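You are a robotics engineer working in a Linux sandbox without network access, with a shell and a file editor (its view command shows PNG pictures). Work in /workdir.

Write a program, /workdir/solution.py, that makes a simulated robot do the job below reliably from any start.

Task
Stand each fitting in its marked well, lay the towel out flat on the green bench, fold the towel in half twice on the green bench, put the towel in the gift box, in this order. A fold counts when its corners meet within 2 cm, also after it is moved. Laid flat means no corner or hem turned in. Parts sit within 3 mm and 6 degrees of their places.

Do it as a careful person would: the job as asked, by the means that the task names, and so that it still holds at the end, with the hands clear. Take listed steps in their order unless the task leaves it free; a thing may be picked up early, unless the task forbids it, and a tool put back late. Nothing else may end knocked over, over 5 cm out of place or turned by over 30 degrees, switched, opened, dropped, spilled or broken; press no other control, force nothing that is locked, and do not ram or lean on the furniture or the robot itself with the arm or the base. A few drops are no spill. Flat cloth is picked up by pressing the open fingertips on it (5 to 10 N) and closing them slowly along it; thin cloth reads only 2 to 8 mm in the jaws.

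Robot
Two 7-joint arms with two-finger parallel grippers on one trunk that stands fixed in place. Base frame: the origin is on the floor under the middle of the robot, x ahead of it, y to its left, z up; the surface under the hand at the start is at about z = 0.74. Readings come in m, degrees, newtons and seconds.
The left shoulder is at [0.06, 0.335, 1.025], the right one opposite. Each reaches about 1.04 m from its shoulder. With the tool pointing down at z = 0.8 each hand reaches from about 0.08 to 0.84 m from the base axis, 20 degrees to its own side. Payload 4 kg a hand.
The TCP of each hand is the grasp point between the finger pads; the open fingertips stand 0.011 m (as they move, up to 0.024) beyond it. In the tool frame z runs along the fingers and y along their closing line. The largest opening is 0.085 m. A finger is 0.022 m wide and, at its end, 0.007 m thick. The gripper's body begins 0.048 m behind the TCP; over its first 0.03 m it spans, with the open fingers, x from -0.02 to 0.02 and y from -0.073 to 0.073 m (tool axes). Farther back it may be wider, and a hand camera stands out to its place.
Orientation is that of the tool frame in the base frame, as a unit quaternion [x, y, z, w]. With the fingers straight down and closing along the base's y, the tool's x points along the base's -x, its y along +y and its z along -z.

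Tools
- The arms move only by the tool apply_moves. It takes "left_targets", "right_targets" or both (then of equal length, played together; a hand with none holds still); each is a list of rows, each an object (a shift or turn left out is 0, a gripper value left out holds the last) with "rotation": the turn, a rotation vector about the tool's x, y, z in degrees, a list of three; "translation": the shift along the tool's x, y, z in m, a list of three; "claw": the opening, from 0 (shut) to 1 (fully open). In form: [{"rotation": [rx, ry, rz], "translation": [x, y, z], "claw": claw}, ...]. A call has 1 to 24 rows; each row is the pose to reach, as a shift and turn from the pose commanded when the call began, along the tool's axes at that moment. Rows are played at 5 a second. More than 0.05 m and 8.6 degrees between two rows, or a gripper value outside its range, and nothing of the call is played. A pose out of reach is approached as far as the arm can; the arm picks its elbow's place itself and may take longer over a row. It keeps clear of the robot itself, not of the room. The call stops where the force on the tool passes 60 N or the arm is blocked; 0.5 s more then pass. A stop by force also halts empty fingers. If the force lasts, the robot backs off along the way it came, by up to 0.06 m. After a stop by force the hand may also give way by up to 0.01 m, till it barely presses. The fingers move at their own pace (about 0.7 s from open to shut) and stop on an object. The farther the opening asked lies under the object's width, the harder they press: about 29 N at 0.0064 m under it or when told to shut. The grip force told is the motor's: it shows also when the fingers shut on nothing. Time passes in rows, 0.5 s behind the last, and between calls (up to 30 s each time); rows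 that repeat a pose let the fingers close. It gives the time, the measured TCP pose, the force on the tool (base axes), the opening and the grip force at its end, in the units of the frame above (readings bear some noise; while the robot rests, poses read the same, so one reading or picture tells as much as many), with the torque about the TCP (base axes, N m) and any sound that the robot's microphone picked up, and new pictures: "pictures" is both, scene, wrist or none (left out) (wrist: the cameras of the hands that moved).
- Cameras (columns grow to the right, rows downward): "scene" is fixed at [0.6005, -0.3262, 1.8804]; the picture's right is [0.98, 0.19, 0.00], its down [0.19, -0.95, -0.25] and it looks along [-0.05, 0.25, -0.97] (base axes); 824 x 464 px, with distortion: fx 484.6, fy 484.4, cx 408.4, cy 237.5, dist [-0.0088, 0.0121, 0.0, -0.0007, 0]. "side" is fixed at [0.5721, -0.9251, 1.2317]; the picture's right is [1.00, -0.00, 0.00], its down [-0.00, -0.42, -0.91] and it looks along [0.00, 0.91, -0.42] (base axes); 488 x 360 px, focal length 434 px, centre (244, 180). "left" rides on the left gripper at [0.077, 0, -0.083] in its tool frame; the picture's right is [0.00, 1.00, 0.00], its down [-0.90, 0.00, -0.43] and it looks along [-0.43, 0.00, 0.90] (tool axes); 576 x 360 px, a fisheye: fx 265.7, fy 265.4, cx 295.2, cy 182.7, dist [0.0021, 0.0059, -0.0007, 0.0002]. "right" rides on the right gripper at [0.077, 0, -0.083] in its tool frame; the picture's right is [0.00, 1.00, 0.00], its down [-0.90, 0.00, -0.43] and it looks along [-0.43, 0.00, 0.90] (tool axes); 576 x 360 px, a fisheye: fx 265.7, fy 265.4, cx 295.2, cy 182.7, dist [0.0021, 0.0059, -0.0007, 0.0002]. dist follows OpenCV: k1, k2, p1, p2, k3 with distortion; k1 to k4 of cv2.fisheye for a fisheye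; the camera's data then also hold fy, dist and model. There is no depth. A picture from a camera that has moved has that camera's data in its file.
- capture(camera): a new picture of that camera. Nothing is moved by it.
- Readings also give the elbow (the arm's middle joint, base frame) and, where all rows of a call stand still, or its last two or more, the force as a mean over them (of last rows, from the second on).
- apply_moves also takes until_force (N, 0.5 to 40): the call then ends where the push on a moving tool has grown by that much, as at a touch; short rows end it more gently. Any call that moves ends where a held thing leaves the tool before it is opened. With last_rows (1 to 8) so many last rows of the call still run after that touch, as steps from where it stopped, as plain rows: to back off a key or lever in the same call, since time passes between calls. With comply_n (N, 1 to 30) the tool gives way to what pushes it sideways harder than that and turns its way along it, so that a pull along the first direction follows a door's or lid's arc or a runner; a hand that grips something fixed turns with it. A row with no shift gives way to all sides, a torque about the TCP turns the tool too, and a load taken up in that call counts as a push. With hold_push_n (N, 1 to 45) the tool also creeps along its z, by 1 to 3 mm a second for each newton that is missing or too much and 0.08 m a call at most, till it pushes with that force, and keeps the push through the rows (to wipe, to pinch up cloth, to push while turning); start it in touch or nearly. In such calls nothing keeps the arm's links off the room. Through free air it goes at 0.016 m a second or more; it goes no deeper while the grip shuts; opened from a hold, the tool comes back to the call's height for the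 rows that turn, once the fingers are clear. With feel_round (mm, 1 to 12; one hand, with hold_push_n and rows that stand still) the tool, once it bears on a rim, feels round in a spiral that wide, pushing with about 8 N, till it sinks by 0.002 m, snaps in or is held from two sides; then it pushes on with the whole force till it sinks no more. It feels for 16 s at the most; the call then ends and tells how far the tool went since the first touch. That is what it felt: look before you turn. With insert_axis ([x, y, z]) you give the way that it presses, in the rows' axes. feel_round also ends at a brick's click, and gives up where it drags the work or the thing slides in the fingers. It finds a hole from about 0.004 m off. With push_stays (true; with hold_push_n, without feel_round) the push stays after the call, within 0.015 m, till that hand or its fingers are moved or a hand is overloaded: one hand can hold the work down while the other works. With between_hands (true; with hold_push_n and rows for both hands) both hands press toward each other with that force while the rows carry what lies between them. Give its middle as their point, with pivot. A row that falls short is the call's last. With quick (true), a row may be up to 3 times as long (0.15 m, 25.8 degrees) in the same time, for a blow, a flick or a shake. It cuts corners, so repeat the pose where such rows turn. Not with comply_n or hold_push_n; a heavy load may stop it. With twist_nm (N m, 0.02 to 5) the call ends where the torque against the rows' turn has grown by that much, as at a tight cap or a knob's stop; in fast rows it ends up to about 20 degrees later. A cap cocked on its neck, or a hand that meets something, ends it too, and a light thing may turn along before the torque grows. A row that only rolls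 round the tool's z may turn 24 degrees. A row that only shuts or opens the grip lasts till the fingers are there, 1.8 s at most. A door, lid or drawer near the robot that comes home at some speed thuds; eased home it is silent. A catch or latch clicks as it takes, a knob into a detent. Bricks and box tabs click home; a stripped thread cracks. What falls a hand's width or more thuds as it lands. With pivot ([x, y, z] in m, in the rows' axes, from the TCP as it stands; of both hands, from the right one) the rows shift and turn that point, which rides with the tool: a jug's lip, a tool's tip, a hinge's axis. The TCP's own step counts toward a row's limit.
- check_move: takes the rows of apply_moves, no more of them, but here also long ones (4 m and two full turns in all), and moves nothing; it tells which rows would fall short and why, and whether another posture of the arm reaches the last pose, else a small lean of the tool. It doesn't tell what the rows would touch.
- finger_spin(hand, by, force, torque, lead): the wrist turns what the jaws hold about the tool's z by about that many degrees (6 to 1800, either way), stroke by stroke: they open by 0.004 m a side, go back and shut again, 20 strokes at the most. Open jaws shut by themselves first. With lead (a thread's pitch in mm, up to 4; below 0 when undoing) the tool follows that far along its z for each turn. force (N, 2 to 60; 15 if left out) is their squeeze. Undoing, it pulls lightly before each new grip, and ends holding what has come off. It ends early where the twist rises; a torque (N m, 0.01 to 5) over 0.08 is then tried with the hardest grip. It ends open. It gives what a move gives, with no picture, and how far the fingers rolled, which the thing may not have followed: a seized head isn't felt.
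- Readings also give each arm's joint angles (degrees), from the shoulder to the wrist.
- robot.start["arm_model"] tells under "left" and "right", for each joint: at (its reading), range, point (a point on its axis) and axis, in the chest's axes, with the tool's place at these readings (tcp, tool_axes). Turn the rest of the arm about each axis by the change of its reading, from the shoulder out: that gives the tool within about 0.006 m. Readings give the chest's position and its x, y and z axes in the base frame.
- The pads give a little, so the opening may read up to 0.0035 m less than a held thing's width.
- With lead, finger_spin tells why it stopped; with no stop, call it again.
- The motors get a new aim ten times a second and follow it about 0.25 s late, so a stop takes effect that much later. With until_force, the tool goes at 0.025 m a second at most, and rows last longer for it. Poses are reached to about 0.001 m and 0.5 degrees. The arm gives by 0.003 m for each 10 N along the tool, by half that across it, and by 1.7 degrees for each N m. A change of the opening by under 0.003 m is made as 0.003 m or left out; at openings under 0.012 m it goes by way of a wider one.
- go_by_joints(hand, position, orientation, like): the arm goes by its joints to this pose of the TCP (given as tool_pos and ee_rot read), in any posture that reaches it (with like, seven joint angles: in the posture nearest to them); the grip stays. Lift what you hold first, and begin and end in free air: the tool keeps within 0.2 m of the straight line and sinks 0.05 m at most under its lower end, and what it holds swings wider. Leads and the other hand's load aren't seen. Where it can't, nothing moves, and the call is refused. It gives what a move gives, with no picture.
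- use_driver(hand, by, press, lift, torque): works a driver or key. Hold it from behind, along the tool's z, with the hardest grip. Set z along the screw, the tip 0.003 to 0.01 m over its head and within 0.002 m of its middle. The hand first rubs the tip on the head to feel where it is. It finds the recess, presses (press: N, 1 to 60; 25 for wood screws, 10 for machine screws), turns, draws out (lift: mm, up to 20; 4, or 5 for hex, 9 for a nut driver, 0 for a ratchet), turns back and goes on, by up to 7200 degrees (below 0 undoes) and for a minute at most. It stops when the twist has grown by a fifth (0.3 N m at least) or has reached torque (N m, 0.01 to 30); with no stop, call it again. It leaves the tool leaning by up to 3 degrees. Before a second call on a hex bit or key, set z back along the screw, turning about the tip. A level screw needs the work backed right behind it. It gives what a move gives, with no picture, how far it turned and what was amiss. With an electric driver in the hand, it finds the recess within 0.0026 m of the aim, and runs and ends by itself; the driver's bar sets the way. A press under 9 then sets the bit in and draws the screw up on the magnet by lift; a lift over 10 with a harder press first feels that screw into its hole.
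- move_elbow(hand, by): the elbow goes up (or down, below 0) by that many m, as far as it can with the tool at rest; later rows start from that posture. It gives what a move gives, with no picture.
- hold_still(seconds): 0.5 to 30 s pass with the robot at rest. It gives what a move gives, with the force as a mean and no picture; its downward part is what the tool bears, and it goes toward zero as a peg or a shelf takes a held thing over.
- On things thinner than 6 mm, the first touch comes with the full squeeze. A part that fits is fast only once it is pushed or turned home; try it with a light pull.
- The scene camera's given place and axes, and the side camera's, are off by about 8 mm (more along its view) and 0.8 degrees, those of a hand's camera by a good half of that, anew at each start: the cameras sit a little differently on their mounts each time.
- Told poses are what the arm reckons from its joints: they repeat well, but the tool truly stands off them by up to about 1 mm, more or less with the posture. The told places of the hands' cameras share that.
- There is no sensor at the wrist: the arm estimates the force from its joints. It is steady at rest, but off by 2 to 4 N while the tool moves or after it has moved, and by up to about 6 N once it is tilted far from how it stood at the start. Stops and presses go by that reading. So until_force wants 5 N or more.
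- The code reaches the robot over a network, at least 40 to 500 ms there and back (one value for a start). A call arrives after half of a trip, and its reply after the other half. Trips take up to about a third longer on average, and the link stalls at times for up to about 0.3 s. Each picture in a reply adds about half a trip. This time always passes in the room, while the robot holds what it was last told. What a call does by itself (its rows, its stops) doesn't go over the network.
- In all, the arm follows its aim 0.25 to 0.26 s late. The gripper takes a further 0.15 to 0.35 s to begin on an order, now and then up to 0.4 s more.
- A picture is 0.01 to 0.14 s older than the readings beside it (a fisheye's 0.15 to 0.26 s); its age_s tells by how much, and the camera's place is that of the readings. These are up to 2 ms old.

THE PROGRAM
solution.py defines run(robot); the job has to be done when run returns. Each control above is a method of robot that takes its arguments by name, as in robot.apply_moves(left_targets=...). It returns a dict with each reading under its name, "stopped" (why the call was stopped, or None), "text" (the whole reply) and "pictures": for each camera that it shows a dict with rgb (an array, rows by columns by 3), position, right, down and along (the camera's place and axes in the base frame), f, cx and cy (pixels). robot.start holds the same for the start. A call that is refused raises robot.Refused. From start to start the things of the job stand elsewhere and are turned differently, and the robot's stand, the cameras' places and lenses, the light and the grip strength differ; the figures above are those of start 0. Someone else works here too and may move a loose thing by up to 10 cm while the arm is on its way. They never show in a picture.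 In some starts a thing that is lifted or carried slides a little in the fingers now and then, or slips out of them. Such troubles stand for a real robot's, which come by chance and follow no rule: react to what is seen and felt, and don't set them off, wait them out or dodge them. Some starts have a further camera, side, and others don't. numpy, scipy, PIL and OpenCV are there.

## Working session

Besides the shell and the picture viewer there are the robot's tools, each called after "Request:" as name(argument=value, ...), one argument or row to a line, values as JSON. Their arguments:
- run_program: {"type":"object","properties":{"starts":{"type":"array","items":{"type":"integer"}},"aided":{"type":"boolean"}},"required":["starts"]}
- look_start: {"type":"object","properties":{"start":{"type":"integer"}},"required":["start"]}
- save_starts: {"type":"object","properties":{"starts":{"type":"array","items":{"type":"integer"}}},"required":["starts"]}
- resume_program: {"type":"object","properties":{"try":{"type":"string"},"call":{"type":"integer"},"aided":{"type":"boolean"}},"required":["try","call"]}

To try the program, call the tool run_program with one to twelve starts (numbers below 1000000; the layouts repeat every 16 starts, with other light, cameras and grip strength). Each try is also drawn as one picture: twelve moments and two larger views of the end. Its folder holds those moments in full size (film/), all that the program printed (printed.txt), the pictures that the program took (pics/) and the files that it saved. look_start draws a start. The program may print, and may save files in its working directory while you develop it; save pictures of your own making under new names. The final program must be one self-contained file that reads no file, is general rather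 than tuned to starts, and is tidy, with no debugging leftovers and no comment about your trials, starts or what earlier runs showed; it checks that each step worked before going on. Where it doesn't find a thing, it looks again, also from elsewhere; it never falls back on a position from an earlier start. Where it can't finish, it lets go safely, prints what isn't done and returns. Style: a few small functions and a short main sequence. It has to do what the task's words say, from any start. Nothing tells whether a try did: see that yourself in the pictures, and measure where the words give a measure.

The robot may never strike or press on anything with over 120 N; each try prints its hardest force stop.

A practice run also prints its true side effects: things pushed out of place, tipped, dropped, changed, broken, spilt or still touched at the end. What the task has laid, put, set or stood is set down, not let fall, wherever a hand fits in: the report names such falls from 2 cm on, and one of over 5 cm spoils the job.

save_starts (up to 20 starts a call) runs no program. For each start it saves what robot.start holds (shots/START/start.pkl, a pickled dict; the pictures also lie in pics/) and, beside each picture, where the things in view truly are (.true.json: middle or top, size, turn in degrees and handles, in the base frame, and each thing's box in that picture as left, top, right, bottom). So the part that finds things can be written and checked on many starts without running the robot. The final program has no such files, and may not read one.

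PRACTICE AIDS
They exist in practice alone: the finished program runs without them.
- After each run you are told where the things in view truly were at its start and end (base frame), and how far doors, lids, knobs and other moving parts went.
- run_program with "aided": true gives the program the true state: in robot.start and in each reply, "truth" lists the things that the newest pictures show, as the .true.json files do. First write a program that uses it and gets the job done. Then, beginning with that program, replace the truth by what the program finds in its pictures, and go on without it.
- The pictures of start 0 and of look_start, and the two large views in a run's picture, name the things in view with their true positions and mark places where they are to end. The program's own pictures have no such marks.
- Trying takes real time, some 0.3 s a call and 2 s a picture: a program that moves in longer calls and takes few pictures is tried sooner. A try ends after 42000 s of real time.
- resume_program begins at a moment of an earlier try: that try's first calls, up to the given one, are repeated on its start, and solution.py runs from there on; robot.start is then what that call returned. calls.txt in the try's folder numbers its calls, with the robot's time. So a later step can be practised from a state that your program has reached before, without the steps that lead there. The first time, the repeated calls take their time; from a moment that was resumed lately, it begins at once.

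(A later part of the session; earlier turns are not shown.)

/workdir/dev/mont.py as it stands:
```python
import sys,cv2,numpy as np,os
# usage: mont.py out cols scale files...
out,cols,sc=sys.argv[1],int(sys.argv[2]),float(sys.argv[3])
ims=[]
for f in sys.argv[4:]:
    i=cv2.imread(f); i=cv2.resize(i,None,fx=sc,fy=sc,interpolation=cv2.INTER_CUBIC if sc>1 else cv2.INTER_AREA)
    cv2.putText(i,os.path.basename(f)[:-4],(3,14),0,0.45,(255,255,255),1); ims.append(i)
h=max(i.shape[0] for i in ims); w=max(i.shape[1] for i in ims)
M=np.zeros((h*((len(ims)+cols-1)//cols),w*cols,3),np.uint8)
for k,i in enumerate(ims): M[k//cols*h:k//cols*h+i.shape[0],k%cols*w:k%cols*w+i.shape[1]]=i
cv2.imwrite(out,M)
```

Request:
run_program(
  starts=[0,1,2,3,4,5,6,7],
  aided=true,
)

```text
start 0: the program ran to its end; ended at 138 s after 57 calls; force stops 0; side effects: none; picture: runs/005_start0/film.png
truly, at the start (base frame, m): bath plug middle [0.707, 0.07, 0.757], turned -26.0 degrees; drain strainer middle [0.691, -0.107, 0.758], turned 112.0 degrees; suction hook middle [0.777, -0.276, 0.759], turned -121.0 degrees; suction hook middle [0.761, -0.069, 0.759], turned 162.0 degrees; towel middle [0.485, 0.258, 0.765], its own corners [[0.466, 0.373, 0.743], [0.498, 0.294, 0.743], [0.605, 0.2, 0.746], [0.473, 0.363, 0.761]], 20% lying open; green bench top [0.585, 0.07, 0.74], turned -90.0 degrees; gift box top [0.445, -0.108, 0.744], turned -90.0 degrees; gift box middle [0.445, -0.145, 0.757], turned -90.0 degrees
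truly, at the end (base frame, m): bath plug middle [0.352, -0.239, 0.761], turned -102.0 degrees; drain strainer middle [0.691, -0.107, 0.758], turned 112.0 degrees; suction hook middle [0.777, -0.276, 0.759], turned -121.0 degrees; suction hook middle [0.761, -0.069, 0.759], turned 162.0 degrees; towel middle [0.485, 0.258, 0.765], its own corners [[0.466, 0.373, 0.743], [0.498, 0.294, 0.743], [0.605, 0.2, 0.746], [0.473, 0.363, 0.761]], 20% lying open; green bench top [0.585, 0.07, 0.74], turned -90.0 degrees; gift box top [0.445, -0.108, 0.744], turned -90.0 degrees
FAILED the strainer isn't in its well

start 1: the program ran to its end; ended at 160 s after 88 calls; force stops 0; side effects: none; picture: runs/005_start1/film.png
truly, at the start (base frame, m): bath plug middle [0.747, -0.232, 0.757], turned 98.0 degrees; drain strainer middle [0.648, -0.079, 0.758], turned -112.0 degrees; suction hook middle [0.728, -0.123, 0.759], turned 32.0 degrees; suction hook middle [0.71, -0.322, 0.759], turned -139.0 degrees; towel middle [0.406, 0.135, 0.771], its own corners [[0.311, 0.205, 0.753], [0.41, 0.173, 0.743], [0.518, 0.165, 0.743], [0.346, 0.204, 0.762]], 19% lying open; green bench top [0.535, 0.02, 0.74], turned -90.0 degrees; gift box top [0.395, -0.158, 0.744], turned -90.0 degrees; gift box middle [0.395, -0.195, 0.757], turned -90.0 degrees
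truly, at the end (base frame, m): bath plug middle [0.298, -0.287, 0.761], turned 10.0 degrees; drain strainer middle [0.357, -0.287, 0.762], turned 173.0 degrees; suction hook middle [0.476, -0.289, 0.763], turned 21.0 degrees; suction hook middle [0.418, -0.29, 0.763], turned -163.0 degrees; towel middle [0.406, 0.135, 0.771], its own corners [[0.311, 0.205, 0.753], [0.41, 0.173, 0.743], [0.518, 0.165, 0.743], [0.346, 0.204, 0.762]], 19% lying open; green bench top [0.535, 0.02, 0.74], turned -90.0 degrees; gift box top [0.392, -0.158, 0.744], turned -91.0 degrees; gift box middle [0.391, -0.195, 0.757], turned -91.0 degrees

start 2: the program ran to its end; ended at 171 s after 92 calls; force stops 0; side effects: none; picture: runs/005_start2/film.png
truly, at the start (base frame, m): bath plug middle [0.523, -0.317, 0.757], turned 5.0 degrees; drain strainer middle [0.533, -0.138, 0.758], turned -120.0 degrees; suction hook middle [0.539, -0.009, 0.759], turned 90.0 degrees; suction hook middle [0.602, -0.302, 0.759], turned 143.0 degrees; towel middle [0.356, 0.125, 0.768], its own corners [[0.334, 0.23, 0.743], [0.366, 0.154, 0.743], [0.461, 0.036, 0.743], [0.37, 0.212, 0.75]], 19% lying open; green bench top [0.485, 0.02, 0.74], turned -90.0 degrees; gift box top [0.345, -0.158, 0.744], turned -90.0 degrees; gift box middle [0.345, -0.195, 0.757], turned -90.0 degrees
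truly, at the end (base frame, m): bath plug middle [0.25, -0.289, 0.761], turned -102.0 degrees; drain strainer middle [0.309, -0.29, 0.762], turned 143.0 degrees; suction hook middle [0.37, -0.29, 0.763], turned 4.0 degrees; suction hook middle [0.428, -0.29, 0.763], turned 114.0 degrees; towel middle [0.356, 0.125, 0.768], its own corners [[0.334, 0.23, 0.743], [0.366, 0.154, 0.743], [0.461, 0.036, 0.743], [0.37, 0.212, 0.75]], 19% lying open; green bench top [0.485, 0.02, 0.74], turned -90.0 degrees; gift box top [0.343, -0.158, 0.744], turned -90.0 degrees; gift box middle [0.343, -0.195, 0.757], turned -90.0 degrees

start 3: the program ran to its end; ended at 194 s after 91 calls; force stops 0; side effects: none; picture: runs/005_start3/film.png
truly, at the start (base frame, m): bath plug middle [0.545, -0.243, 0.757], turned 0.0 degrees; drain strainer middle [0.576, -0.017, 0.758], turned 106.0 degrees; suction hook middle [0.574, -0.153, 0.759], turned -145.0 degrees; suction hook middle [0.704, -0.162, 0.759], turned -70.0 degrees; towel middle [0.426, 0.246, 0.772], its own corners [[0.333, 0.313, 0.748], [0.438, 0.29, 0.743], [0.534, 0.273, 0.743], [0.37, 0.324, 0.761]], 19% lying open; green bench top [0.485, 0.07, 0.74], turned -90.0 degrees; gift box top [0.345, -0.108, 0.744], turned -90.0 degrees; gift box middle [0.345, -0.145, 0.757], turned -90.0 degrees
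truly, at the end (base frame, m): bath plug middle [0.253, -0.238, 0.761], turned 105.0 degrees; drain strainer middle [0.312, -0.237, 0.762], turned 5.0 degrees; suction hook middle [0.372, -0.236, 0.763], turned 152.0 degrees; suction hook middle [0.429, -0.236, 0.763], turned -132.0 degrees; towel middle [0.426, 0.246, 0.772], its own corners [[0.333, 0.313, 0.748], [0.438, 0.29, 0.743], [0.534, 0.273, 0.743], [0.37, 0.324, 0.761]], 19% lying open; green bench top [0.485, 0.07, 0.74], turned -90.0 degrees; gift box top [0.345, -0.107, 0.744], turned -90.0 degrees; gift box middle [0.345, -0.144, 0.757], turned -90.0 degrees; banded plush roll middle [0.535, -0.65, 0.767], turned 0.0 degrees

start 4: the program ran to its end; ended at 100 s after 44 calls; force stops 0; side effects: none; picture: runs/005_start4/film.png
truly, at the start (base frame, m): bath plug middle [0.692, 0.077, 0.757], turned -51.0 degrees; drain strainer middle [0.64, -0.077, 0.758], turned -99.0 degrees; suction hook middle [0.7, -0.19, 0.759], turned -103.0 degrees; suction hook middle [0.645, -0.291, 0.759], turned -110.0 degrees; towel middle [0.442, 0.174, 0.768], its own corners [[0.346, 0.248, 0.753], [0.447, 0.217, 0.743], [0.552, 0.208, 0.743], [0.385, 0.253, 0.761]], 19% lying open; green bench top [0.585, 0.02, 0.74], turned -90.0 degrees; gift box top [0.445, -0.158, 0.744], turned -90.0 degrees; gift box middle [0.445, -0.195, 0.757], turned -90.0 degrees
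truly, at the end (base frame, m): bath plug middle [0.645, 0.157, 0.757], turned -47.0 degrees; drain strainer middle [0.64, -0.077, 0.758], turned -99.0 degrees; suction hook middle [0.7, -0.19, 0.759], turned -103.0 degrees; suction hook middle [0.645, -0.291, 0.759], turned -110.0 degrees; towel middle [0.442, 0.174, 0.768], its own corners [[0.346, 0.248, 0.753], [0.447, 0.217, 0.743], [0.552, 0.208, 0.743], [0.385, 0.253, 0.761]], 19% lying open; green bench top [0.585, 0.02, 0.74], turned -90.0 degrees; gift box top [0.445, -0.158, 0.744], turned -90.0 degrees; gift box middle [0.445, -0.195, 0.757], turned -90.0 degrees
FAILED the plug isn't in its well

start 5: the program ran to its end; ended at 184 s after 89 calls; force stops 0; side effects: none; picture: runs/005_start5/film.png
truly, at the start (base frame, m): bath plug middle [0.57, -0.116, 0.757], turned 45.0 degrees; drain strainer middle [0.643, -0.358, 0.758], turned -65.0 degrees; suction hook middle [0.676, -0.072, 0.759], turned -123.0 degrees; suction hook middle [0.585, -0.293, 0.759], turned 91.0 degrees; towel middle [0.423, 0.106, 0.763], its own corners [[0.371, 0.215, 0.755], [0.428, 0.147, 0.745], [0.566, 0.056, 0.748], [0.399, 0.171, 0.783]], 24% lying open; green bench top [0.485, 0.02, 0.74], turned -90.0 degrees; gift box top [0.345, -0.158, 0.744], turned -90.0 degrees; gift box middle [0.345, -0.195, 0.757], turned -90.0 degrees
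truly, at the end (base frame, m): bath plug middle [0.247, -0.286, 0.761], turned -56.0 degrees; drain strainer middle [0.305, -0.287, 0.762], turned -142.0 degrees; suction hook middle [0.424, -0.288, 0.763], turned -170.0 degrees; suction hook middle [0.366, -0.288, 0.763], turned 34.0 degrees; towel middle [0.423, 0.106, 0.763], its own corners [[0.371, 0.215, 0.755], [0.428, 0.147, 0.745], [0.566, 0.056, 0.748], [0.399, 0.171, 0.783]], 24% lying open; green bench top [0.485, 0.02, 0.74], turned -90.0 degrees; gift box top [0.34, -0.157, 0.744], turned -91.0 degrees; gift box middle [0.34, -0.194, 0.757], turned -91.0 degrees

start 6: the program ran to its end; ended at 124 s after 56 calls; force stops 0; side effects: none; picture: runs/005_start6/film.png
truly, at the start (base frame, m): bath plug middle [0.736, -0.154, 0.757], turned -97.0 degrees; drain strainer middle [0.752, 0.04, 0.758], turned -19.0 degrees; suction hook middle [0.667, -0.018, 0.759], turned 104.0 degrees; suction hook middle [0.688, -0.304, 0.759], turned -154.0 degrees; towel middle [0.525, 0.088, 0.765], its own corners [[0.482, 0.19, 0.743], [0.532, 0.121, 0.743], [0.656, 0.034, 0.743], [0.497, 0.191, 0.76]], 20% lying open; green bench top [0.635, 0.02, 0.74], turned -90.0 degrees; gift box top [0.495, -0.158, 0.744], turned -90.0 degrees; gift box middle [0.495, -0.195, 0.757], turned -90.0 degrees
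truly, at the end (base frame, m): bath plug middle [0.398, -0.292, 0.761], turned -166.0 degrees; drain strainer middle [0.752, 0.04, 0.758], turned -19.0 degrees; suction hook middle [0.667, -0.018, 0.759], turned 104.0 degrees; suction hook middle [0.688, -0.304, 0.759], turned -154.0 degrees; towel middle [0.525, 0.088, 0.765], its own corners [[0.482, 0.19, 0.743], [0.532, 0.121, 0.743], [0.656, 0.034, 0.743], [0.497, 0.191, 0.76]], 20% lying open; green bench top [0.635, 0.02, 0.74], turned -90.0 degrees; gift box top [0.492, -0.16, 0.744], turned -90.0 degrees; gift box middle [0.492, -0.197, 0.757], turned -90.0 degrees
FAILED the strainer isn't in its well

start 7: the program ran to its end; ended at 166 s after 93 calls; force stops 0; side effects: none; picture: runs/005_start7/film.png
truly, at the start (base frame, m): bath plug middle [0.589, 0.092, 0.757], turned 49.0 degrees; drain strainer middle [0.712, -0.037, 0.758], turned -49.0 degrees; suction hook middle [0.669, 0.057, 0.759], turned 3.0 degrees; suction hook middle [0.709, -0.173, 0.759], turned 51.0 degrees; towel middle [0.505, 0.227, 0.766], its own corners [[0.466, 0.329, 0.752], [0.51, 0.259, 0.745], [0.649, 0.183, 0.75], [0.473, 0.296, 0.779]], 22% lying open; green bench top [0.635, 0.12, 0.74], turned -90.0 degrees; gift box top [0.495, -0.058, 0.744], turned -90.0 degrees; gift box middle [0.495, -0.095, 0.757], turned -90.0 degrees
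truly, at the end (base frame, m): bath plug middle [0.403, -0.19, 0.761], turned 4.0 degrees; drain strainer middle [0.463, -0.189, 0.762], turned -53.0 degrees; suction hook middle [0.522, -0.188, 0.763], turned -13.0 degrees; suction hook middle [0.581, -0.189, 0.763], turned 52.0 degrees; towel middle [0.505, 0.227, 0.766], its own corners [[0.466, 0.329, 0.752], [0.51, 0.259, 0.745], [0.649, 0.183, 0.75], [0.473, 0.296, 0.779]], 22% lying open; green bench top [0.635, 0.12, 0.74], turned -90.0 degrees; gift box top [0.496, -0.059, 0.744], turned -90.0 degrees; gift box middle [0.495, -0.096, 0.757], turned -90.0 degrees; banded plush roll middle [0.685, -0.6, 0.767], turned 0.0 degrees
```

```bash
cd /workdir; cat runs/005_start1/log.txt | grep -v '^      T' | cut -c1-190; echo; cat runs/005_start0/log.txt | grep -v '^      T' | cut -c1-190 | tail -40
```

```text
1 5s(12) survey L 0.4871 0.2112 1.0688 h-14 t23 r-0 w85.2 F-0,-1,1 R 0.4886 -0.1863 1.0672 h14 t23 r0 w85.2 F1,1,1  
2 6s(3) survey L 0.4903 0.2200 1.0710 h0 t25 r-0 w85.2 F-1,2,-0 R 0.4908 -0.1798 1.0713 h-0 t25 r0 w85.2 F1,1,-1  
3 7s(3) look<survey L 0.4903 0.2200 1.0708 h0 t25 r-0 w85.2 F-1,2,0  PIC
4 8s(4) look<survey R 0.4906 -0.1797 1.0711 h-0 t25 r0 w85.2 F1,2,-1  PIC
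5 10s(6) travel<look_at R 0.3445 -0.2375 1.0316 h18 t25 r0 w85.2 F2,0,-0  
6 11s(3) look<look_at R 0.3449 -0.2375 1.0316 h18 t25 r-0 w85.2 F2,0,-0  PIC
7 14s(8) travel<park R 0.4426 -0.3596 1.0523 h0 t20 r-0 w85.2 F2,0,-2  
8 18s(9) travel<look_at L 0.3474 -0.2737 0.8519 h-17 t25 r-0 w85.2 F0,0,1  
9 20s(5) look<look_at L 0.3460 -0.2734 0.8514 h-17 t25 r-0 w85.2 F-0,0,-0  PIC
10 23s(8) travel<look_at L 0.4084 -0.2435 0.8530 h-107 t25 r0 w85.2 F1,-0,1  
11 28s(11) set_posture<travel L 0.4068 -0.2434 0.8518 h-107 t25 r-0 w85.2 F0,-1,1  
12 29s(4) look<look_at L 0.4068 -0.2431 0.8518 h-107 t25 r-0 w85.2 F0,-1,1  PIC
13 33s(9) travel<park L 0.4393 0.3317 1.0502 h0 t20 r-0 w85.2 F-1,0,1  
14 36s(6) set_posture<travel L 0.4424 0.3299 1.0511 h0 t20 r-0 w85.2 F1,-1,1  
15 40s(10) travel<look_at R 0.3786 -0.2430 0.8519 h-72 t25 r-0 w85.2 F0,-0,-1  
16 40s(3) look<look_at R 0.3786 -0.2429 0.8518 h-72 t25 r-0 w85.2 F0,-0,-1  PIC
17 44s(8) travel<look_at R 0.3875 -0.2891 0.8620 h8 t5 r0 w85.2 F0,-0,0  
18 46s(6) set_posture<travel R 0.3873 -0.2889 0.8620 h8 t5 r0 w85.2 F-3,1,-1  
19 47s(3) look<look_at R 0.3875 -0.2888 0.8620 h8 t5 r-0 w85.2 F-3,1,-1  PIC
20 51s(7) travel<look_at R 0.3917 -0.3359 0.8520 h88 t25 r-0 w85.2 F0,2,1  
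21 53s(7) set_posture<travel R 0.3917 -0.3354 0.8523 h88 t25 r0 w85.2 F2,0,-1  
22 54s(3) look<look_at R 0.3916 -0.3354 0.8521 h88 t25 r0 w85.2 F1,0,-1  PIC
bench [ 0.234 -0.456  0.842  0.5  ] box [ 0.3969 -0.1947 -0.7308] fix {'left': array([ 0.0034, -0.002 ,  0.0046, -0.0103, -0.0329,  0.0081]), 'right': array([ 0.002 , -0.0014,  0.0037, -0.00
23 58s(8) travel<look_at R 0.5942 -0.1840 0.9933 h15 t25 r-0 w85.2 F1,1,-1  
24 58s(4) look<look_at R 0.5943 -0.1846 0.9924 h15 t25 r-0 w85.2 F1,0,-1  PIC
25 62s(6) travel<pick_fitting R 0.7097 -0.2366 0.8123 h9 t25 r-0 w85.2 F1,0,-1  
26 65s(9) set_posture<travel R 0.7097 -0.2364 0.8124 h9 t25 r-0 w85.2 F0,0,-0  
27 67s(7) look<pick_fitting R 0.7097 -0.2362 0.8123 h9 t25 r-0 w85.2 F0,0,-0  PIC
28 68s(3) pick_fitting<stand_fitting R 0.7405 -0.2327 0.8132 h8 t25 r0 w42.4 F-0,-0,-1  
29 70s(4) pick_fitting<stand_fitting R 0.7404 -0.2325 0.7829 h9 t25 r-0 w42.4 F1,1,-1  
30 71s(2) pick_fitting<stand_fitting R 0.7405 -0.2325 0.7846 h9 t25 r-0 w42.4 F0,0,-0  
31 73s(5) pick_fitting<stand_fitting R 0.7405 -0.2324 0.7845 h9 t25 r-0 w15.6 F1,0,-0  
32 74s(4) pick_fitting<stand_fitting R 0.7400 -0.2326 0.8297 h8 t25 r-0 w15.6 F2,0,-2  
33 78s(12) stand_fitting<stand_fittings R 0.2915 -0.2307 0.8299 h-79 t25 r0 w15.6 F1,0,-0  
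34 79s(5) look<stand_fitting R 0.2914 -0.2312 0.8296 h-79 t25 r0 w15.6 F0,-0,-1  PIC
well [ 0.1085 -1.4419]
35 80s(4) stand_fitting<stand_fittings R 0.3019 -0.2822 0.8298 h-79 t25 r-0 w15.6 F0,0,-0  
36 81s(3) seat_fitting<stand_fitting R 0.3010 -0.2821 0.8001 h-79 t25 r-0 w15.6 F-1,1,1  
37 82s(2) seat_fitting<stand_fitting R 0.3012 -0.2817 0.7991 h-79 t25 r-0 w15.6 F-0,1,-0  
38 84s(8) seat_fitting<stand_fitting R 0.3016 -0.2816 0.7884 h-79 t25 r-0 w15.6 F0,0,0 !7 (right hand): the force on the tool changed by as much as  
39 85s(4) let_go<stand_fitting R 0.3019 -0.2814 0.7884 h-79 t25 r-0 w40.0 F1,0,0  
40 87s(4) lift<let_go R 0.3009 -0.2822 0.8482 h-79 t25 r-0 w40.0 F-1,1,-2  
41 90s(9) travel<pick_fitting R 0.6014 -0.0996 0.8204 h24 t15 r-0 w85.2 F1,-2,0  
42 91s(4) look<pick_fitting R 0.6009 -0.0997 0.8204 h24 t15 r-0 w85.2 F0,-2,-0  PIC
43 93s(5) pick_fitting<stand_fitting R 0.6441 -0.0807 0.8148 h23 t15 r-0 w42.0 F1,0,-2  
44 95s(6) pick_fitting<stand_fitting R 0.6448 -0.0808 0.7855 h23 t15 r0 w42.0 F1,1,-1  
45 96s(2) pick_fitting<stand_fitting R 0.6450 -0.0800 0.7851 h24 t15 r-0 w42.0 F0,-1,0  
46 98s(6) pick_fitting<stand_fitting R 0.6450 -0.0800 0.7852 h24 t15 r-0 w13.6 F0,-1,0  
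47 99s(6) pick_fitting<stand_fitting R 0.6440 -0.0805 0.8316 h23 t15 r-0 w13.6 F0,1,-3  
48 102s(12) stand_fitting<stand_fittings R 0.3286 -0.2460 0.8311 h-51 t15 r0 w13.6 F-0,1,1  
49 103s(6) look<stand_fitting R 0.3292 -0.2461 0.8310 h-51 t15 r0 w13.6 F-0,1,-0  PIC
well [-4.7719 -0.9768]
50 104s(5) stand_fitting<stand_fittings R 0.3551 -0.2860 0.8315 h-51 t15 r-0 w13.6 F1,-1,-1  
51 105s(5) seat_fitting<stand_fitting R 0.3546 -0.2861 0.8022 h-51 t15 r0 w13.6 F0,1,0  
52 106s(3) seat_fitting<stand_fitting R 0.3561 -0.2860 0.8012 h-51 t15 r0 w13.6 F1,2,0  
53 108s(9) seat_fitting<stand_fitting R 0.3546 -0.2852 0.7892 h-51 t15 r0 w13.6 F-1,-0,1 !7 (right hand): the force on the tool changed by as much as  
54 110s(5) let_go<stand_fitting R 0.3546 -0.2851 0.7892 h-51 t15 r0 w40.4 F-1,0,0  
55 111s(3) lift<let_go R 0.3549 -0.2850 0.8492 h-52 t15 r-0 w40.4 F-0,1,-1  
56 113s(6) travel<pick_fitting R 0.6522 -0.3198 0.8193 h2 t15 r-0 w84.8 F1,0,-1  
57 114s(3) look<pick_fitting R 0.6524 -0.3195 0.8191 h1 t15 r-0 w84.8 F0,0,-1  PIC
58 116s(5) pick_fitting<stand_fitting R 0.7054 -0.3226 0.8183 h1 t15 r0 w42.4 F0,-0,-2  
59 118s(5) pick_fitting<stand_fitting R 0.7057 -0.3225 0.7881 h2 t15 r-0 w42.4 F-0,-2,-1  
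60 118s(2) pick_fitting<stand_fitting R 0.7055 -0.3225 0.7892 h1 t15 r1 w42.4 F0,-1,-1  
61 120s(6) pick_fitting<stand_fitting R 0.7055 -0.3225 0.7893 h1 t15 r1 w22.0 F0,-0,-1  
62 122s(5) pick_fitting<stand_fitting R 0.7054 -0.3224 0.8341 h1 t15 r-0 w22.0 F0,-0,-2  
63 125s(11) stand_fitting<stand_fittings R 0.3727 -0.2692 0.8352 h-23 t15 r-0 w22.0 F1,1,0  
64 126s(5) look<stand_fitting R 0.3731 -0.2691 0.8351 h-23 t15 r-0 w22.0 F1,1,0  PIC
well [-4.7415 -0.2644]
65 127s(4) stand_fitting<stand_fittings R 0.4138 -0.2874 0.8344 h-23 t15 r0 w22.0 F-0,-0,1  
66 128s(4) seat_fitting<stand_fitting R 0.4138 -0.2873 0.8054 h-23 t15 r-0 w22.0 F1,0,0  
67 129s(3) seat_fitting<stand_fitting R 0.4137 -0.2873 0.8045 h-23 t15 r-0 w22.0 F1,0,0  
68 131s(10) seat_fitting<stand_fitting R 0.4141 -0.2880 0.7934 h-23 t15 r-0 w22.0 F1,-1,0 !8 (right hand): the force on the tool changed by as much as  
69 133s(5) let_go<stand_fitting R 0.4141 -0.2880 0.7934 h-23 t15 r-0 w40.0 F1,-1,-0  
70 134s(3) lift<let_go R 0.4139 -0.2884 0.8538 h-23 t15 r0 w40.0 F-0,-0,-1  
71 136s(8) travel<pick_fitting R 0.6731 -0.1419 0.8187 h17 t15 r0 w85.2 F-0,0,-1  
72 137s(5) look<pick_fitting R 0.6730 -0.1415 0.8185 h17 t15 r0 w85.2 F0,0,-2  PIC
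73 138s(4) pick_fitting<stand_fitting R 0.7247 -0.1242 0.8182 h17 t15 r0 w42.0 F1,-2,-2  
74 140s(5) pick_fitting<stand_fitting R 0.7245 -0.1252 0.7882 h17 t15 r0 w42.0 F1,0,0  
75 141s(2) pick_fitting<stand_fitting R 0.7242 -0.1239 0.7893 h17 t15 r0 w42.0 F1,0,-1  
76 143s(6) pick_fitting<stand_fitting R 0.7245 -0.1247 0.7894 h17 t15 r-1 w22.0 F-1,-0,1  
77 144s(5) pick_fitting<stand_fitting R 0.7247 -0.1243 0.8343 h17 t15 r0 w22.0 F1,0,-2  
78 147s(12) stand_fitting<stand_fittings R 0.4275 -0.2971 0.8338 h6 t15 r0 w22.0 F1,1,-1  
79 148s(4) look<stand_fitting R 0.4273 -0.2972 0.8336 h6 t15 r0 w22.0 F-0,1,-1  PIC
well [-4.1884  0.0315]
80 149s(5) stand_fitting<stand_fittings R 0.4721 -0.2899 0.8343 h6 t15 r0 w22.0 F0,0,-1  
81 150s(4) seat_fitting<stand_fitting R 0.4728 -0.2906 0.8056 h6 t15 r-0 w22.0 F0,1,-0  
82 151s(3) seat_fitting<stand_fitting R 0.4713 -0.2899 0.8043 h6 t15 r-0 w22.0 F1,-1,-1  
83 153s(8) seat_fitting<stand_fitting R 0.4724 -0.2898 0.7936 h6 t15 r0 w22.0 F1,1,-1 !7 (right hand): the force on the tool changed by as much as  
84 155s(6) let_go<stand_fitting R 0.4724 -0.2898 0.7936 h6 t15 r0 w40.0 F1,1,-1  
85 156s(3) lift<let_go R 0.4723 -0.2906 0.8536 h6 t15 r0 w40.0 F2,0,-0  
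86 158s(4) travel<look_at R 0.3689 -0.2912 0.8882 h8 t15 r0 w85.2 F1,-1,-1  
87 158s(4) look<look_at R 0.3691 -0.2912 0.8882 h8 t15 r0 w85.2 F2,-1,-1  PIC
88 160s(5) travel<park R 0.4424 -0.3596 1.0526 h0 t20 r-0 w85.2 F3,-0,-3  
STATE fit 88

21 56s(4) look<look_at R 0.4453 -0.2851 0.8516 h94 t25 r0 w85.2 F-2,0,-2  PIC
bench [ 0.278 -0.404  0.898  0.548] box [ 0.4445 -0.1452 -0.0536] fix {'left': array([ 0.003 ,  0.0071,  0.0032,  0.0203, -0.0048, -0.0009]), 'right': array([ 0.0007,  0.0001, -0.0033, -0.00
22 59s(7) travel<look_at R 0.6464 -0.1365 0.9935 h18 t25 r0 w85.2 F-1,-2,0  
23 60s(4) look<look_at R 0.6465 -0.1373 0.9934 h19 t25 r0 w85.2 F-2,-1,0  PIC
24 63s(6) travel<pick_fitting R 0.6633 0.0417 0.8203 h32 t15 r-0 w85.2 F-1,0,0  
25 66s(9) set_posture<travel R 0.6623 0.0401 0.8197 h32 t15 r-0 w85.2 F1,-0,0  
26 67s(4) look<pick_fitting R 0.6622 0.0404 0.8197 h32 t15 r-0 w85.2 F1,-0,0  PIC
27 70s(6) pick_fitting<stand_fitting R 0.7022 0.0676 0.8146 h32 t15 r-0 w42.4 F-0,-1,1  
28 72s(6) pick_fitting<stand_fitting R 0.7031 0.0676 0.7845 h32 t15 r-0 w42.4 F-0,0,-0  
29 73s(3) pick_fitting<stand_fitting R 0.7026 0.0670 0.7844 h32 t15 r0 w42.4 F0,-0,-1  
30 75s(6) pick_fitting<stand_fitting R 0.7028 0.0669 0.7846 h32 t15 r0 w15.6 F-0,-0,-0  
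31 77s(5) pick_fitting<stand_fitting R 0.7029 0.0667 0.8306 h32 t15 r-0 w15.6 F-0,1,-2  
32 81s(14) stand_fitting<stand_fittings R 0.3089 -0.2024 0.8286 h-42 t15 r0 w15.6 F1,-1,-1  
33 82s(7) look<stand_fitting R 0.3096 -0.2020 0.8290 h-42 t15 r0 w15.6 F1,-1,-1  PIC
well [-0.542   0.1946]
34 83s(7) stand_fitting<stand_fittings R 0.3478 -0.2362 0.8303 h-42 t15 r0 w15.6 F-0,2,-1  
35 85s(4) seat_fitting<stand_fitting R 0.3473 -0.2362 0.8013 h-42 t15 r0 w15.6 F-0,1,0  
36 86s(4) seat_fitting<stand_fitting R 0.3477 -0.2356 0.8000 h-42 t15 r-0 w15.6 F-1,0,0  
37 88s(9) seat_fitting<stand_fitting R 0.3469 -0.2357 0.7901 h-42 t15 r0 w15.6 F0,-0,1 !7 (right hand): the force on the tool changed by as much as  
38 90s(6) let_go<stand_fitting R 0.3478 -0.2355 0.7903 h-42 t15 r0 w40.4 F-1,-0,-0  
39 91s(4) lift<let_go R 0.3472 -0.2363 0.8501 h-42 t15 r0 w40.4 F-0,0,-1  
40 95s(10) travel<pick_fitting R 0.3986 0.2994 0.8181 h62 t15 r0 w84.8 F0,-1,-2  
41 96s(5) look<pick_fitting R 0.3980 0.2992 0.8186 h62 t15 r0 w84.8 F1,-1,-0  PIC
42 100s(11) travel<look_at R 0.6481 -0.1345 0.9932 h19 t25 r-0 w84.8 F-0,-0,-1  
43 101s(4) look<look_at R 0.6482 -0.1345 0.9929 h19 t25 r-0 w84.8 F-0,-2,0  PIC
44 106s(12) travel<pick_fitting R 0.3950 0.2982 0.8215 h62 t15 r0 w84.8 F0,0,-1  
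45 108s(6) look<pick_fitting R 0.3947 0.2993 0.8216 h62 t15 r0 w84.8 F1,0,-1  PIC
46 111s(10) travel<look_at R 0.6458 -0.1373 0.9912 h18 t25 r0 w84.8 F0,0,0  
47 112s(4) look<look_at R 0.6460 -0.1376 0.9913 h18 t25 r0 w84.8 F0,-0,1  PIC
48 116s(10) travel<pick_fitting R 0.3953 0.2992 0.8191 h62 t15 r-0 w84.8 F0,-0,0  
49 117s(5) look<pick_fitting R 0.3957 0.2992 0.8189 h62 t15 r-0 w84.8 F-0,-0,-1  PIC
50 122s(11) travel<look_at R 0.6470 -0.1359 0.9912 h19 t25 r0 w84.8 F-0,1,-0  
51 122s(5) look<look_at R 0.6471 -0.1360 0.9916 h19 t25 r-0 w84.8 F0,0,-0  PIC
52 126s(11) travel<pick_fitting R 0.3921 0.2979 0.8215 h62 t15 r0 w84.8 F1,-0,-2  
53 128s(6) look<pick_fitting R 0.3919 0.2976 0.8220 h62 t15 r0 w84.8 F0,-0,-2  PIC
54 132s(10) travel<look_at R 0.6494 -0.1337 0.9941 h19 t25 r0 w84.8 F-0,-0,1  
55 132s(5) look<look_at R 0.6493 -0.1347 0.9938 h19 t25 r-0 w84.8 F-1,-0,1  PIC
56 136s(11) travel<pick_fitting R 0.3904 0.2958 0.8190 h62 t15 r-0 w84.8 F0,-1,-1  
57 138s(5) look<pick_fitting R 0.3906 0.2955 0.8193 h62 t15 r0 w84.8 F1,-0,-1  PIC
FAILED the strainer isn't in its well
```

```bash
cd /workdir; cat runs/005_start4/log.txt | grep -v '^      T' | cut -c1-190 | tail -32;  cat runs/005_start6/log.txt | grep -v '^      T' | cut -c1-190 | tail -40; grep -h well runs/005*/log.txt | grep -v '<'
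```

```text
15 40s(10) travel<look_at R 0.4222 -0.2457 0.8514 h-73 t25 r0 w85.2 F2,-0,1  
16 41s(3) look<look_at R 0.4222 -0.2455 0.8515 h-73 t25 r0 w85.2 F2,-0,1  PIC
17 45s(9) travel<look_at R 0.4081 -0.2919 0.8583 h7 t15 r0 w85.2 F-0,2,1  
18 46s(4) look<look_at R 0.4082 -0.2921 0.8585 h7 t15 r0 w85.2 F-1,1,1  PIC
19 49s(7) travel<look_at R 0.4324 -0.3377 0.8518 h87 t25 r0 w85.2 F-0,2,1  
20 54s(11) set_posture<travel R 0.4331 -0.3374 0.8515 h87 t25 r0 w85.2 F0,2,1  
21 54s(4) look<look_at R 0.4330 -0.3374 0.8515 h87 t25 r0 w85.2 F0,2,0  PIC
bench [ 0.278 -0.456  0.898  0.496] box [ 0.4448 -0.1943  0.0689] fix {'left': array([-0.0027,  0.0029,  0.0001,  0.007 , -0.0004, -0.0046]), 'right': array([-0.0015, -0.0037, -0.0065,  0.00
22 58s(9) travel<look_at R 0.6452 -0.1851 0.9928 h14 t25 r-0 w85.2 F-0,1,1  
23 60s(5) look<look_at R 0.6452 -0.1850 0.9927 h14 t25 r-0 w85.2 F-0,1,1  PIC
24 62s(6) travel<pick_fitting R 0.6474 0.0469 0.8203 h33 t15 r-0 w85.2 F-0,-0,0  
25 66s(8) set_posture<travel R 0.6477 0.0465 0.8197 h33 t15 r-0 w85.2 F-0,0,-0  
26 66s(4) look<pick_fitting R 0.6474 0.0466 0.8194 h33 t15 r-0 w85.2 F-0,0,-1  PIC
27 68s(3) travel<pick_fitting R 0.6049 0.1216 0.8204 h40 t15 r-0 w85.2 F0,0,1  
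28 69s(3) look<pick_fitting R 0.6044 0.1217 0.8202 h40 t15 r0 w85.2 F-0,0,1  PIC
29 72s(6) travel<look_at R 0.6455 -0.1845 0.9919 h14 t25 r0 w85.2 F-1,1,-1  
30 72s(4) look<look_at R 0.6458 -0.1844 0.9914 h14 t25 r0 w85.2 F-0,1,0  PIC
31 76s(9) travel<pick_fitting R 0.6049 0.1117 0.8214 h39 t15 r0 w85.2 F-1,2,1  
32 78s(5) look<pick_fitting R 0.6047 0.1127 0.8203 h39 t15 r0 w85.2 F0,1,1  PIC
33 80s(7) travel<look_at R 0.6464 -0.1847 0.9926 h14 t25 r0 w85.2 F-0,1,-0  
34 81s(3) look<look_at R 0.6462 -0.1844 0.9920 h14 t25 r0 w85.2 F-0,1,-0  PIC
35 84s(6) travel<pick_fitting R 0.6063 0.1121 0.8183 h39 t15 r-0 w85.2 F0,0,1  
36 85s(3) look<pick_fitting R 0.6058 0.1120 0.8188 h39 t15 r-0 w85.2 F0,0,1  PIC
37 88s(5) travel<look_at R 0.6463 -0.1838 0.9932 h15 t25 r0 w85.2 F1,0,1  
38 88s(3) look<look_at R 0.6462 -0.1841 0.9924 h15 t25 r0 w85.2 F0,0,0  PIC
39 92s(7) travel<pick_fitting R 0.6070 0.1130 0.8188 h39 t15 r-0 w85.2 F-0,0,2  
40 92s(4) look<pick_fitting R 0.6070 0.1128 0.8189 h39 t15 r-0 w85.2 F-0,0,1  PIC
41 95s(6) travel<look_at R 0.6446 -0.1841 0.9932 h14 t25 r0 w85.2 F0,3,0  
42 96s(3) look<look_at R 0.6450 -0.1839 0.9925 h15 t25 r-0 w85.2 F1,2,0  PIC
43 99s(7) travel<pick_fitting R 0.6058 0.1129 0.8192 h39 t15 r-0 w85.2 F0,0,0  
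44 100s(5) look<pick_fitting R 0.6057 0.1126 0.8201 h39 t15 r-0 w85.2 F-0,0,0  PIC
FAILED the plug isn't in its well
20 49s(3) look<look_at R 0.4839 -0.3382 0.8522 h86 t25 r-0 w85.1 F-1,-1,2  PIC
bench [ 0.382 -0.476  1.002  0.48 ] box [ 0.5062 -0.1968 -6.8194] fix {'left': array([ 0.0011, -0.0008,  0.0068, -0.0012,  0.0089,  0.1184]), 'right': array([-0.0049, -0.0027,  0.0093,  0.00
21 52s(7) travel<look_at R 0.7501 -0.1989 0.9912 h11 t24 r-0 w85.1 F-0,-0,1  
22 65s(30) set_posture<travel R 0.7492 -0.1996 0.9918 h11 t25 r0 w85.1 F-0,-2,2  
23 66s(4) look<look_at R 0.7492 -0.1997 0.9920 h11 t25 r-0 w85.1 F-0,-2,2  PIC
24 68s(5) travel<pick_fitting R 0.7074 -0.1563 0.8122 h15 t25 r0 w85.1 F-0,-1,2  
25 69s(3) look<pick_fitting R 0.7072 -0.1565 0.8121 h15 t25 r0 w85.1 F-0,-1,2  PIC
26 71s(4) pick_fitting<stand_fitting R 0.7281 -0.1540 0.8137 h15 t25 r-0 w42.3 F0,0,1  
27 73s(5) pick_fitting<stand_fitting R 0.7279 -0.1538 0.7828 h15 t25 r0 w42.3 F0,-0,3  
28 74s(2) pick_fitting<stand_fitting R 0.7270 -0.1533 0.7845 h15 t25 r0 w42.3 F0,-1,3  
29 76s(5) pick_fitting<stand_fitting R 0.7274 -0.1529 0.7845 h15 t25 r0 w15.6 F1,0,4  
30 77s(4) pick_fitting<stand_fitting R 0.7264 -0.1542 0.8279 h15 t25 r0 w15.6 F0,-1,1  
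31 81s(13) stand_fitting<stand_fittings R 0.3667 -0.2336 0.8285 h-51 t25 r0 w15.6 F1,-1,2  
32 82s(5) look<stand_fitting R 0.3675 -0.2340 0.8283 h-51 t25 r0 w15.6 F1,-0,1  PIC
well [ -3.2357 -10.2018]
33 83s(6) stand_fitting<stand_fittings R 0.3945 -0.2838 0.8296 h-51 t25 r-0 w15.6 F1,0,0  
34 84s(5) seat_fitting<stand_fitting R 0.3955 -0.2833 0.7999 h-51 t25 r-0 w15.6 F0,1,2  
35 85s(4) seat_fitting<stand_fitting R 0.3952 -0.2837 0.7996 h-51 t25 r0 w15.6 F-0,0,2  
36 87s(9) seat_fitting<stand_fitting R 0.3946 -0.2846 0.7909 h-51 t25 r0 w15.6 F-0,1,3 !7 (right hand): the force on the tool changed by as much as  
37 88s(5) let_go<stand_fitting R 0.3951 -0.2845 0.7912 h-51 t25 r0 w40.0 F1,1,2  
38 89s(4) lift<let_go R 0.3942 -0.2839 0.8505 h-51 t25 r-0 w40.5 F-0,0,0  
39 92s(9) travel<pick_fitting R 0.7497 0.0239 0.8126 h27 t25 r-1 w85.1 F1,-2,3  
40 93s(4) look<pick_fitting R 0.7495 0.0241 0.8130 h27 t25 r-0 w85.1 F0,-2,2  PIC
41 97s(9) travel<look_at R 0.7513 -0.1983 0.9923 h11 t25 r0 w85.1 F-0,-0,1  
42 98s(5) look<look_at R 0.7511 -0.1996 0.9922 h11 t25 r0 w85.1 F0,0,2  PIC
43 101s(7) travel<pick_fitting R 0.7469 0.0252 0.8114 h28 t25 r0 w85.1 F0,-2,3  
44 102s(5) look<pick_fitting R 0.7471 0.0247 0.8116 h28 t25 r0 w85.1 F0,-2,3  PIC
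45 104s(6) travel<look_at R 0.7477 -0.1990 0.9930 h11 t25 r0 w85.1 F-0,-1,2  
46 105s(4) look<look_at R 0.7481 -0.1993 0.9930 h11 t25 r-0 w85.1 F0,-1,2  PIC
47 108s(7) travel<pick_fitting R 0.7479 0.0247 0.8105 h28 t25 r-0 w85.1 F0,-1,1  
48 109s(5) look<pick_fitting R 0.7483 0.0242 0.8103 h27 t25 r-0 w85.1 F0,-0,1  PIC
49 111s(7) travel<look_at R 0.7492 -0.1997 0.9925 h11 t25 r0 w85.1 F1,0,2  
50 112s(4) look<look_at R 0.7495 -0.1998 0.9925 h11 t25 r-0 w85.1 F2,0,2  PIC
51 115s(8) travel<pick_fitting R 0.7496 0.0246 0.8130 h27 t25 r0 w85.1 F1,-2,1  
52 117s(6) look<pick_fitting R 0.7495 0.0245 0.8128 h27 t25 r0 w85.1 F0,-2,2  PIC
53 120s(7) travel<look_at R 0.7481 -0.1994 0.9904 h11 t25 r0 w85.1 F1,0,1  
54 120s(4) look<look_at R 0.7484 -0.1996 0.9907 h11 t25 r0 w85.1 F0,0,2  PIC
55 123s(7) travel<pick_fitting R 0.7471 0.0258 0.8115 h28 t25 r0 w85.1 F0,-1,2  
56 124s(5) look<pick_fitting R 0.7480 0.0257 0.8123 h27 t25 r-0 w85.1 F1,-0,1  PIC
FAILED the strainer isn't in its well
well [-0.542   0.1946]
FAILED the strainer isn't in its well
well [ 0.1085 -1.4419]
well [-4.7719 -0.9768]
well [-4.7415 -0.2644]
well [-4.1884  0.0315]
well [-0.5054  0.0507]
well [-2.351  -0.4053]
well [-2.4127 -0.5243]
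well [-2.1485 -0.7029]
well [-0.0449 -0.0893]
well [-0.0369  0.304 ]
well [0.0613 0.7204]
well [-0.1161  1.1907]
FAILED the plug isn't in its well
well [-0.0089 -0.2336]
well [-6.5627 -0.8622]
well [-6.6042 -0.2241]
well [-5.8658  0.2191]
well [ -3.2357 -10.2018]
FAILED the strainer isn't in its well
well [ 0.0066 -0.7994]
well [ 0.2246 -0.3397]
well [0.3403 0.4495]
well [0.4733 0.7562]
```

```bash
cd /workdir; python3 dev/mont.py /tmp/m.png 3 0.9 runs/005_start0/v/023_right.png runs/005_start0/v/041_right.png runs/005_start0/v/043_right.png runs/005_start4/v/028_right.png runs/005_start6/v/040_right.png runs/005_start6/v/020_right.png; ls runs/005_start6/v; head -21 runs/005_start6/log.txt | cut -c1-150
```

```text
003_left.json
003_left.png
004_right.json
004_right.png
006_right.json
006_right.png
009_left.json
009_left.png
012_left.json
012_left.png
016_right.json
016_right.png
018_right.json
018_right.png
020_right.json
020_right.png
023_right.json
023_right.png
025_right.json
025_right.png
032_right.json
032_right.png
040_right.json
040_right.png
042_right.json
042_right.png
044_right.json
044_right.png
046_right.json
046_right.png
048_right.json
048_right.png
050_right.json
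050_right.png
052_right.json
052_right.png
054_right.json
054_right.png
056_right.json
056_right.png
1 6s(15) survey L 0.4910 0.2199 1.0660 h-14 t23 r-0 w85.1 F0,-1,-1 R 0.4933 -0.1887 1.0673 h14 t23 r0 w85.1 F-0,-1,1  
      T [[.482 .19 .743] [.532 .121 .743] [.656 .034 .743] [.497 .191 .76]] 0.2 0.802
2 7s(3) survey L 0.4904 0.2203 1.0711 h0 t25 r-0 w85.1 F1,0,-2 R 0.4905 -0.1805 1.0715 h-0 t25 r-0 w85.1 F1,-1,2  
3 7s(3) look<survey L 0.4904 0.2203 1.0708 h-0 t25 r-0 w85.1 F1,0,-2  PIC
4 8s(4) look<survey R 0.4904 -0.1804 1.0714 h0 t25 r-0 w85.1 F1,-1,2  PIC
5 10s(3) travel<look_at R 0.4201 -0.2310 1.0322 h16 t25 r0 w85.1 F1,-0,2  
6 11s(3) look<look_at R 0.4203 -0.2309 1.0318 h16 t25 r0 w85.1 F2,0,2  PIC
7 14s(6) travel<park R 0.4420 -0.3602 1.0514 h0 t20 r0 w85.1 F2,0,1  
8 18s(8) travel<look_at L 0.4423 -0.2818 0.8496 h-11 t25 r0 w85.1 F-0,0,-1  
9 18s(4) look<look_at L 0.4425 -0.2820 0.8500 h-11 t25 r0 w85.1 F-0,-0,-2  PIC
10 22s(8) travel<look_at L 0.4958 -0.2435 0.8522 h-101 t25 r-0 w85.1 F-0,-1,-2  
11 27s(11) set_posture<travel L 0.4960 -0.2445 0.8528 h-101 t25 r-0 w85.1 F-2,-2,-4  
12 28s(4) look<look_at L 0.4957 -0.2442 0.8520 h-100 t25 r-0 w85.1 F-1,-2,-4  PIC
13 32s(11) travel<park L 0.4435 0.3295 1.0513 h-0 t20 r-0 w85.1 F-1,1,-2  
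14 36s(8) set_posture<travel L 0.4422 0.3306 1.0518 h-0 t20 r-0 w85.1 F1,0,-1  
15 39s(7) travel<look_at R 0.4742 -0.2462 0.8516 h-74 t25 r-0 w85.1 F0,1,1  
16 40s(4) look<look_at R 0.4739 -0.2460 0.8516 h-74 t25 r-0 w85.1 F-0,2,0  PIC
17 43s(7) travel<look_at R 0.4403 -0.2957 0.8525 h6 t25 r-0 w85.1 F0,-2,3  
18 45s(4) look<look_at R 0.4404 -0.2964 0.8525 h6 t25 r-0 w85.1 F1,-0,4  PIC
19 48s(8) travel<look_at R 0.4842 -0.3383 0.8521 h86 t25 r-0 w85.1 F-1,-0,2  
20 49s(3) look<look_at R 0.4839 -0.3382 0.8522 h86 t25 r-0 w85.1 F-1,-1,2  PIC
```

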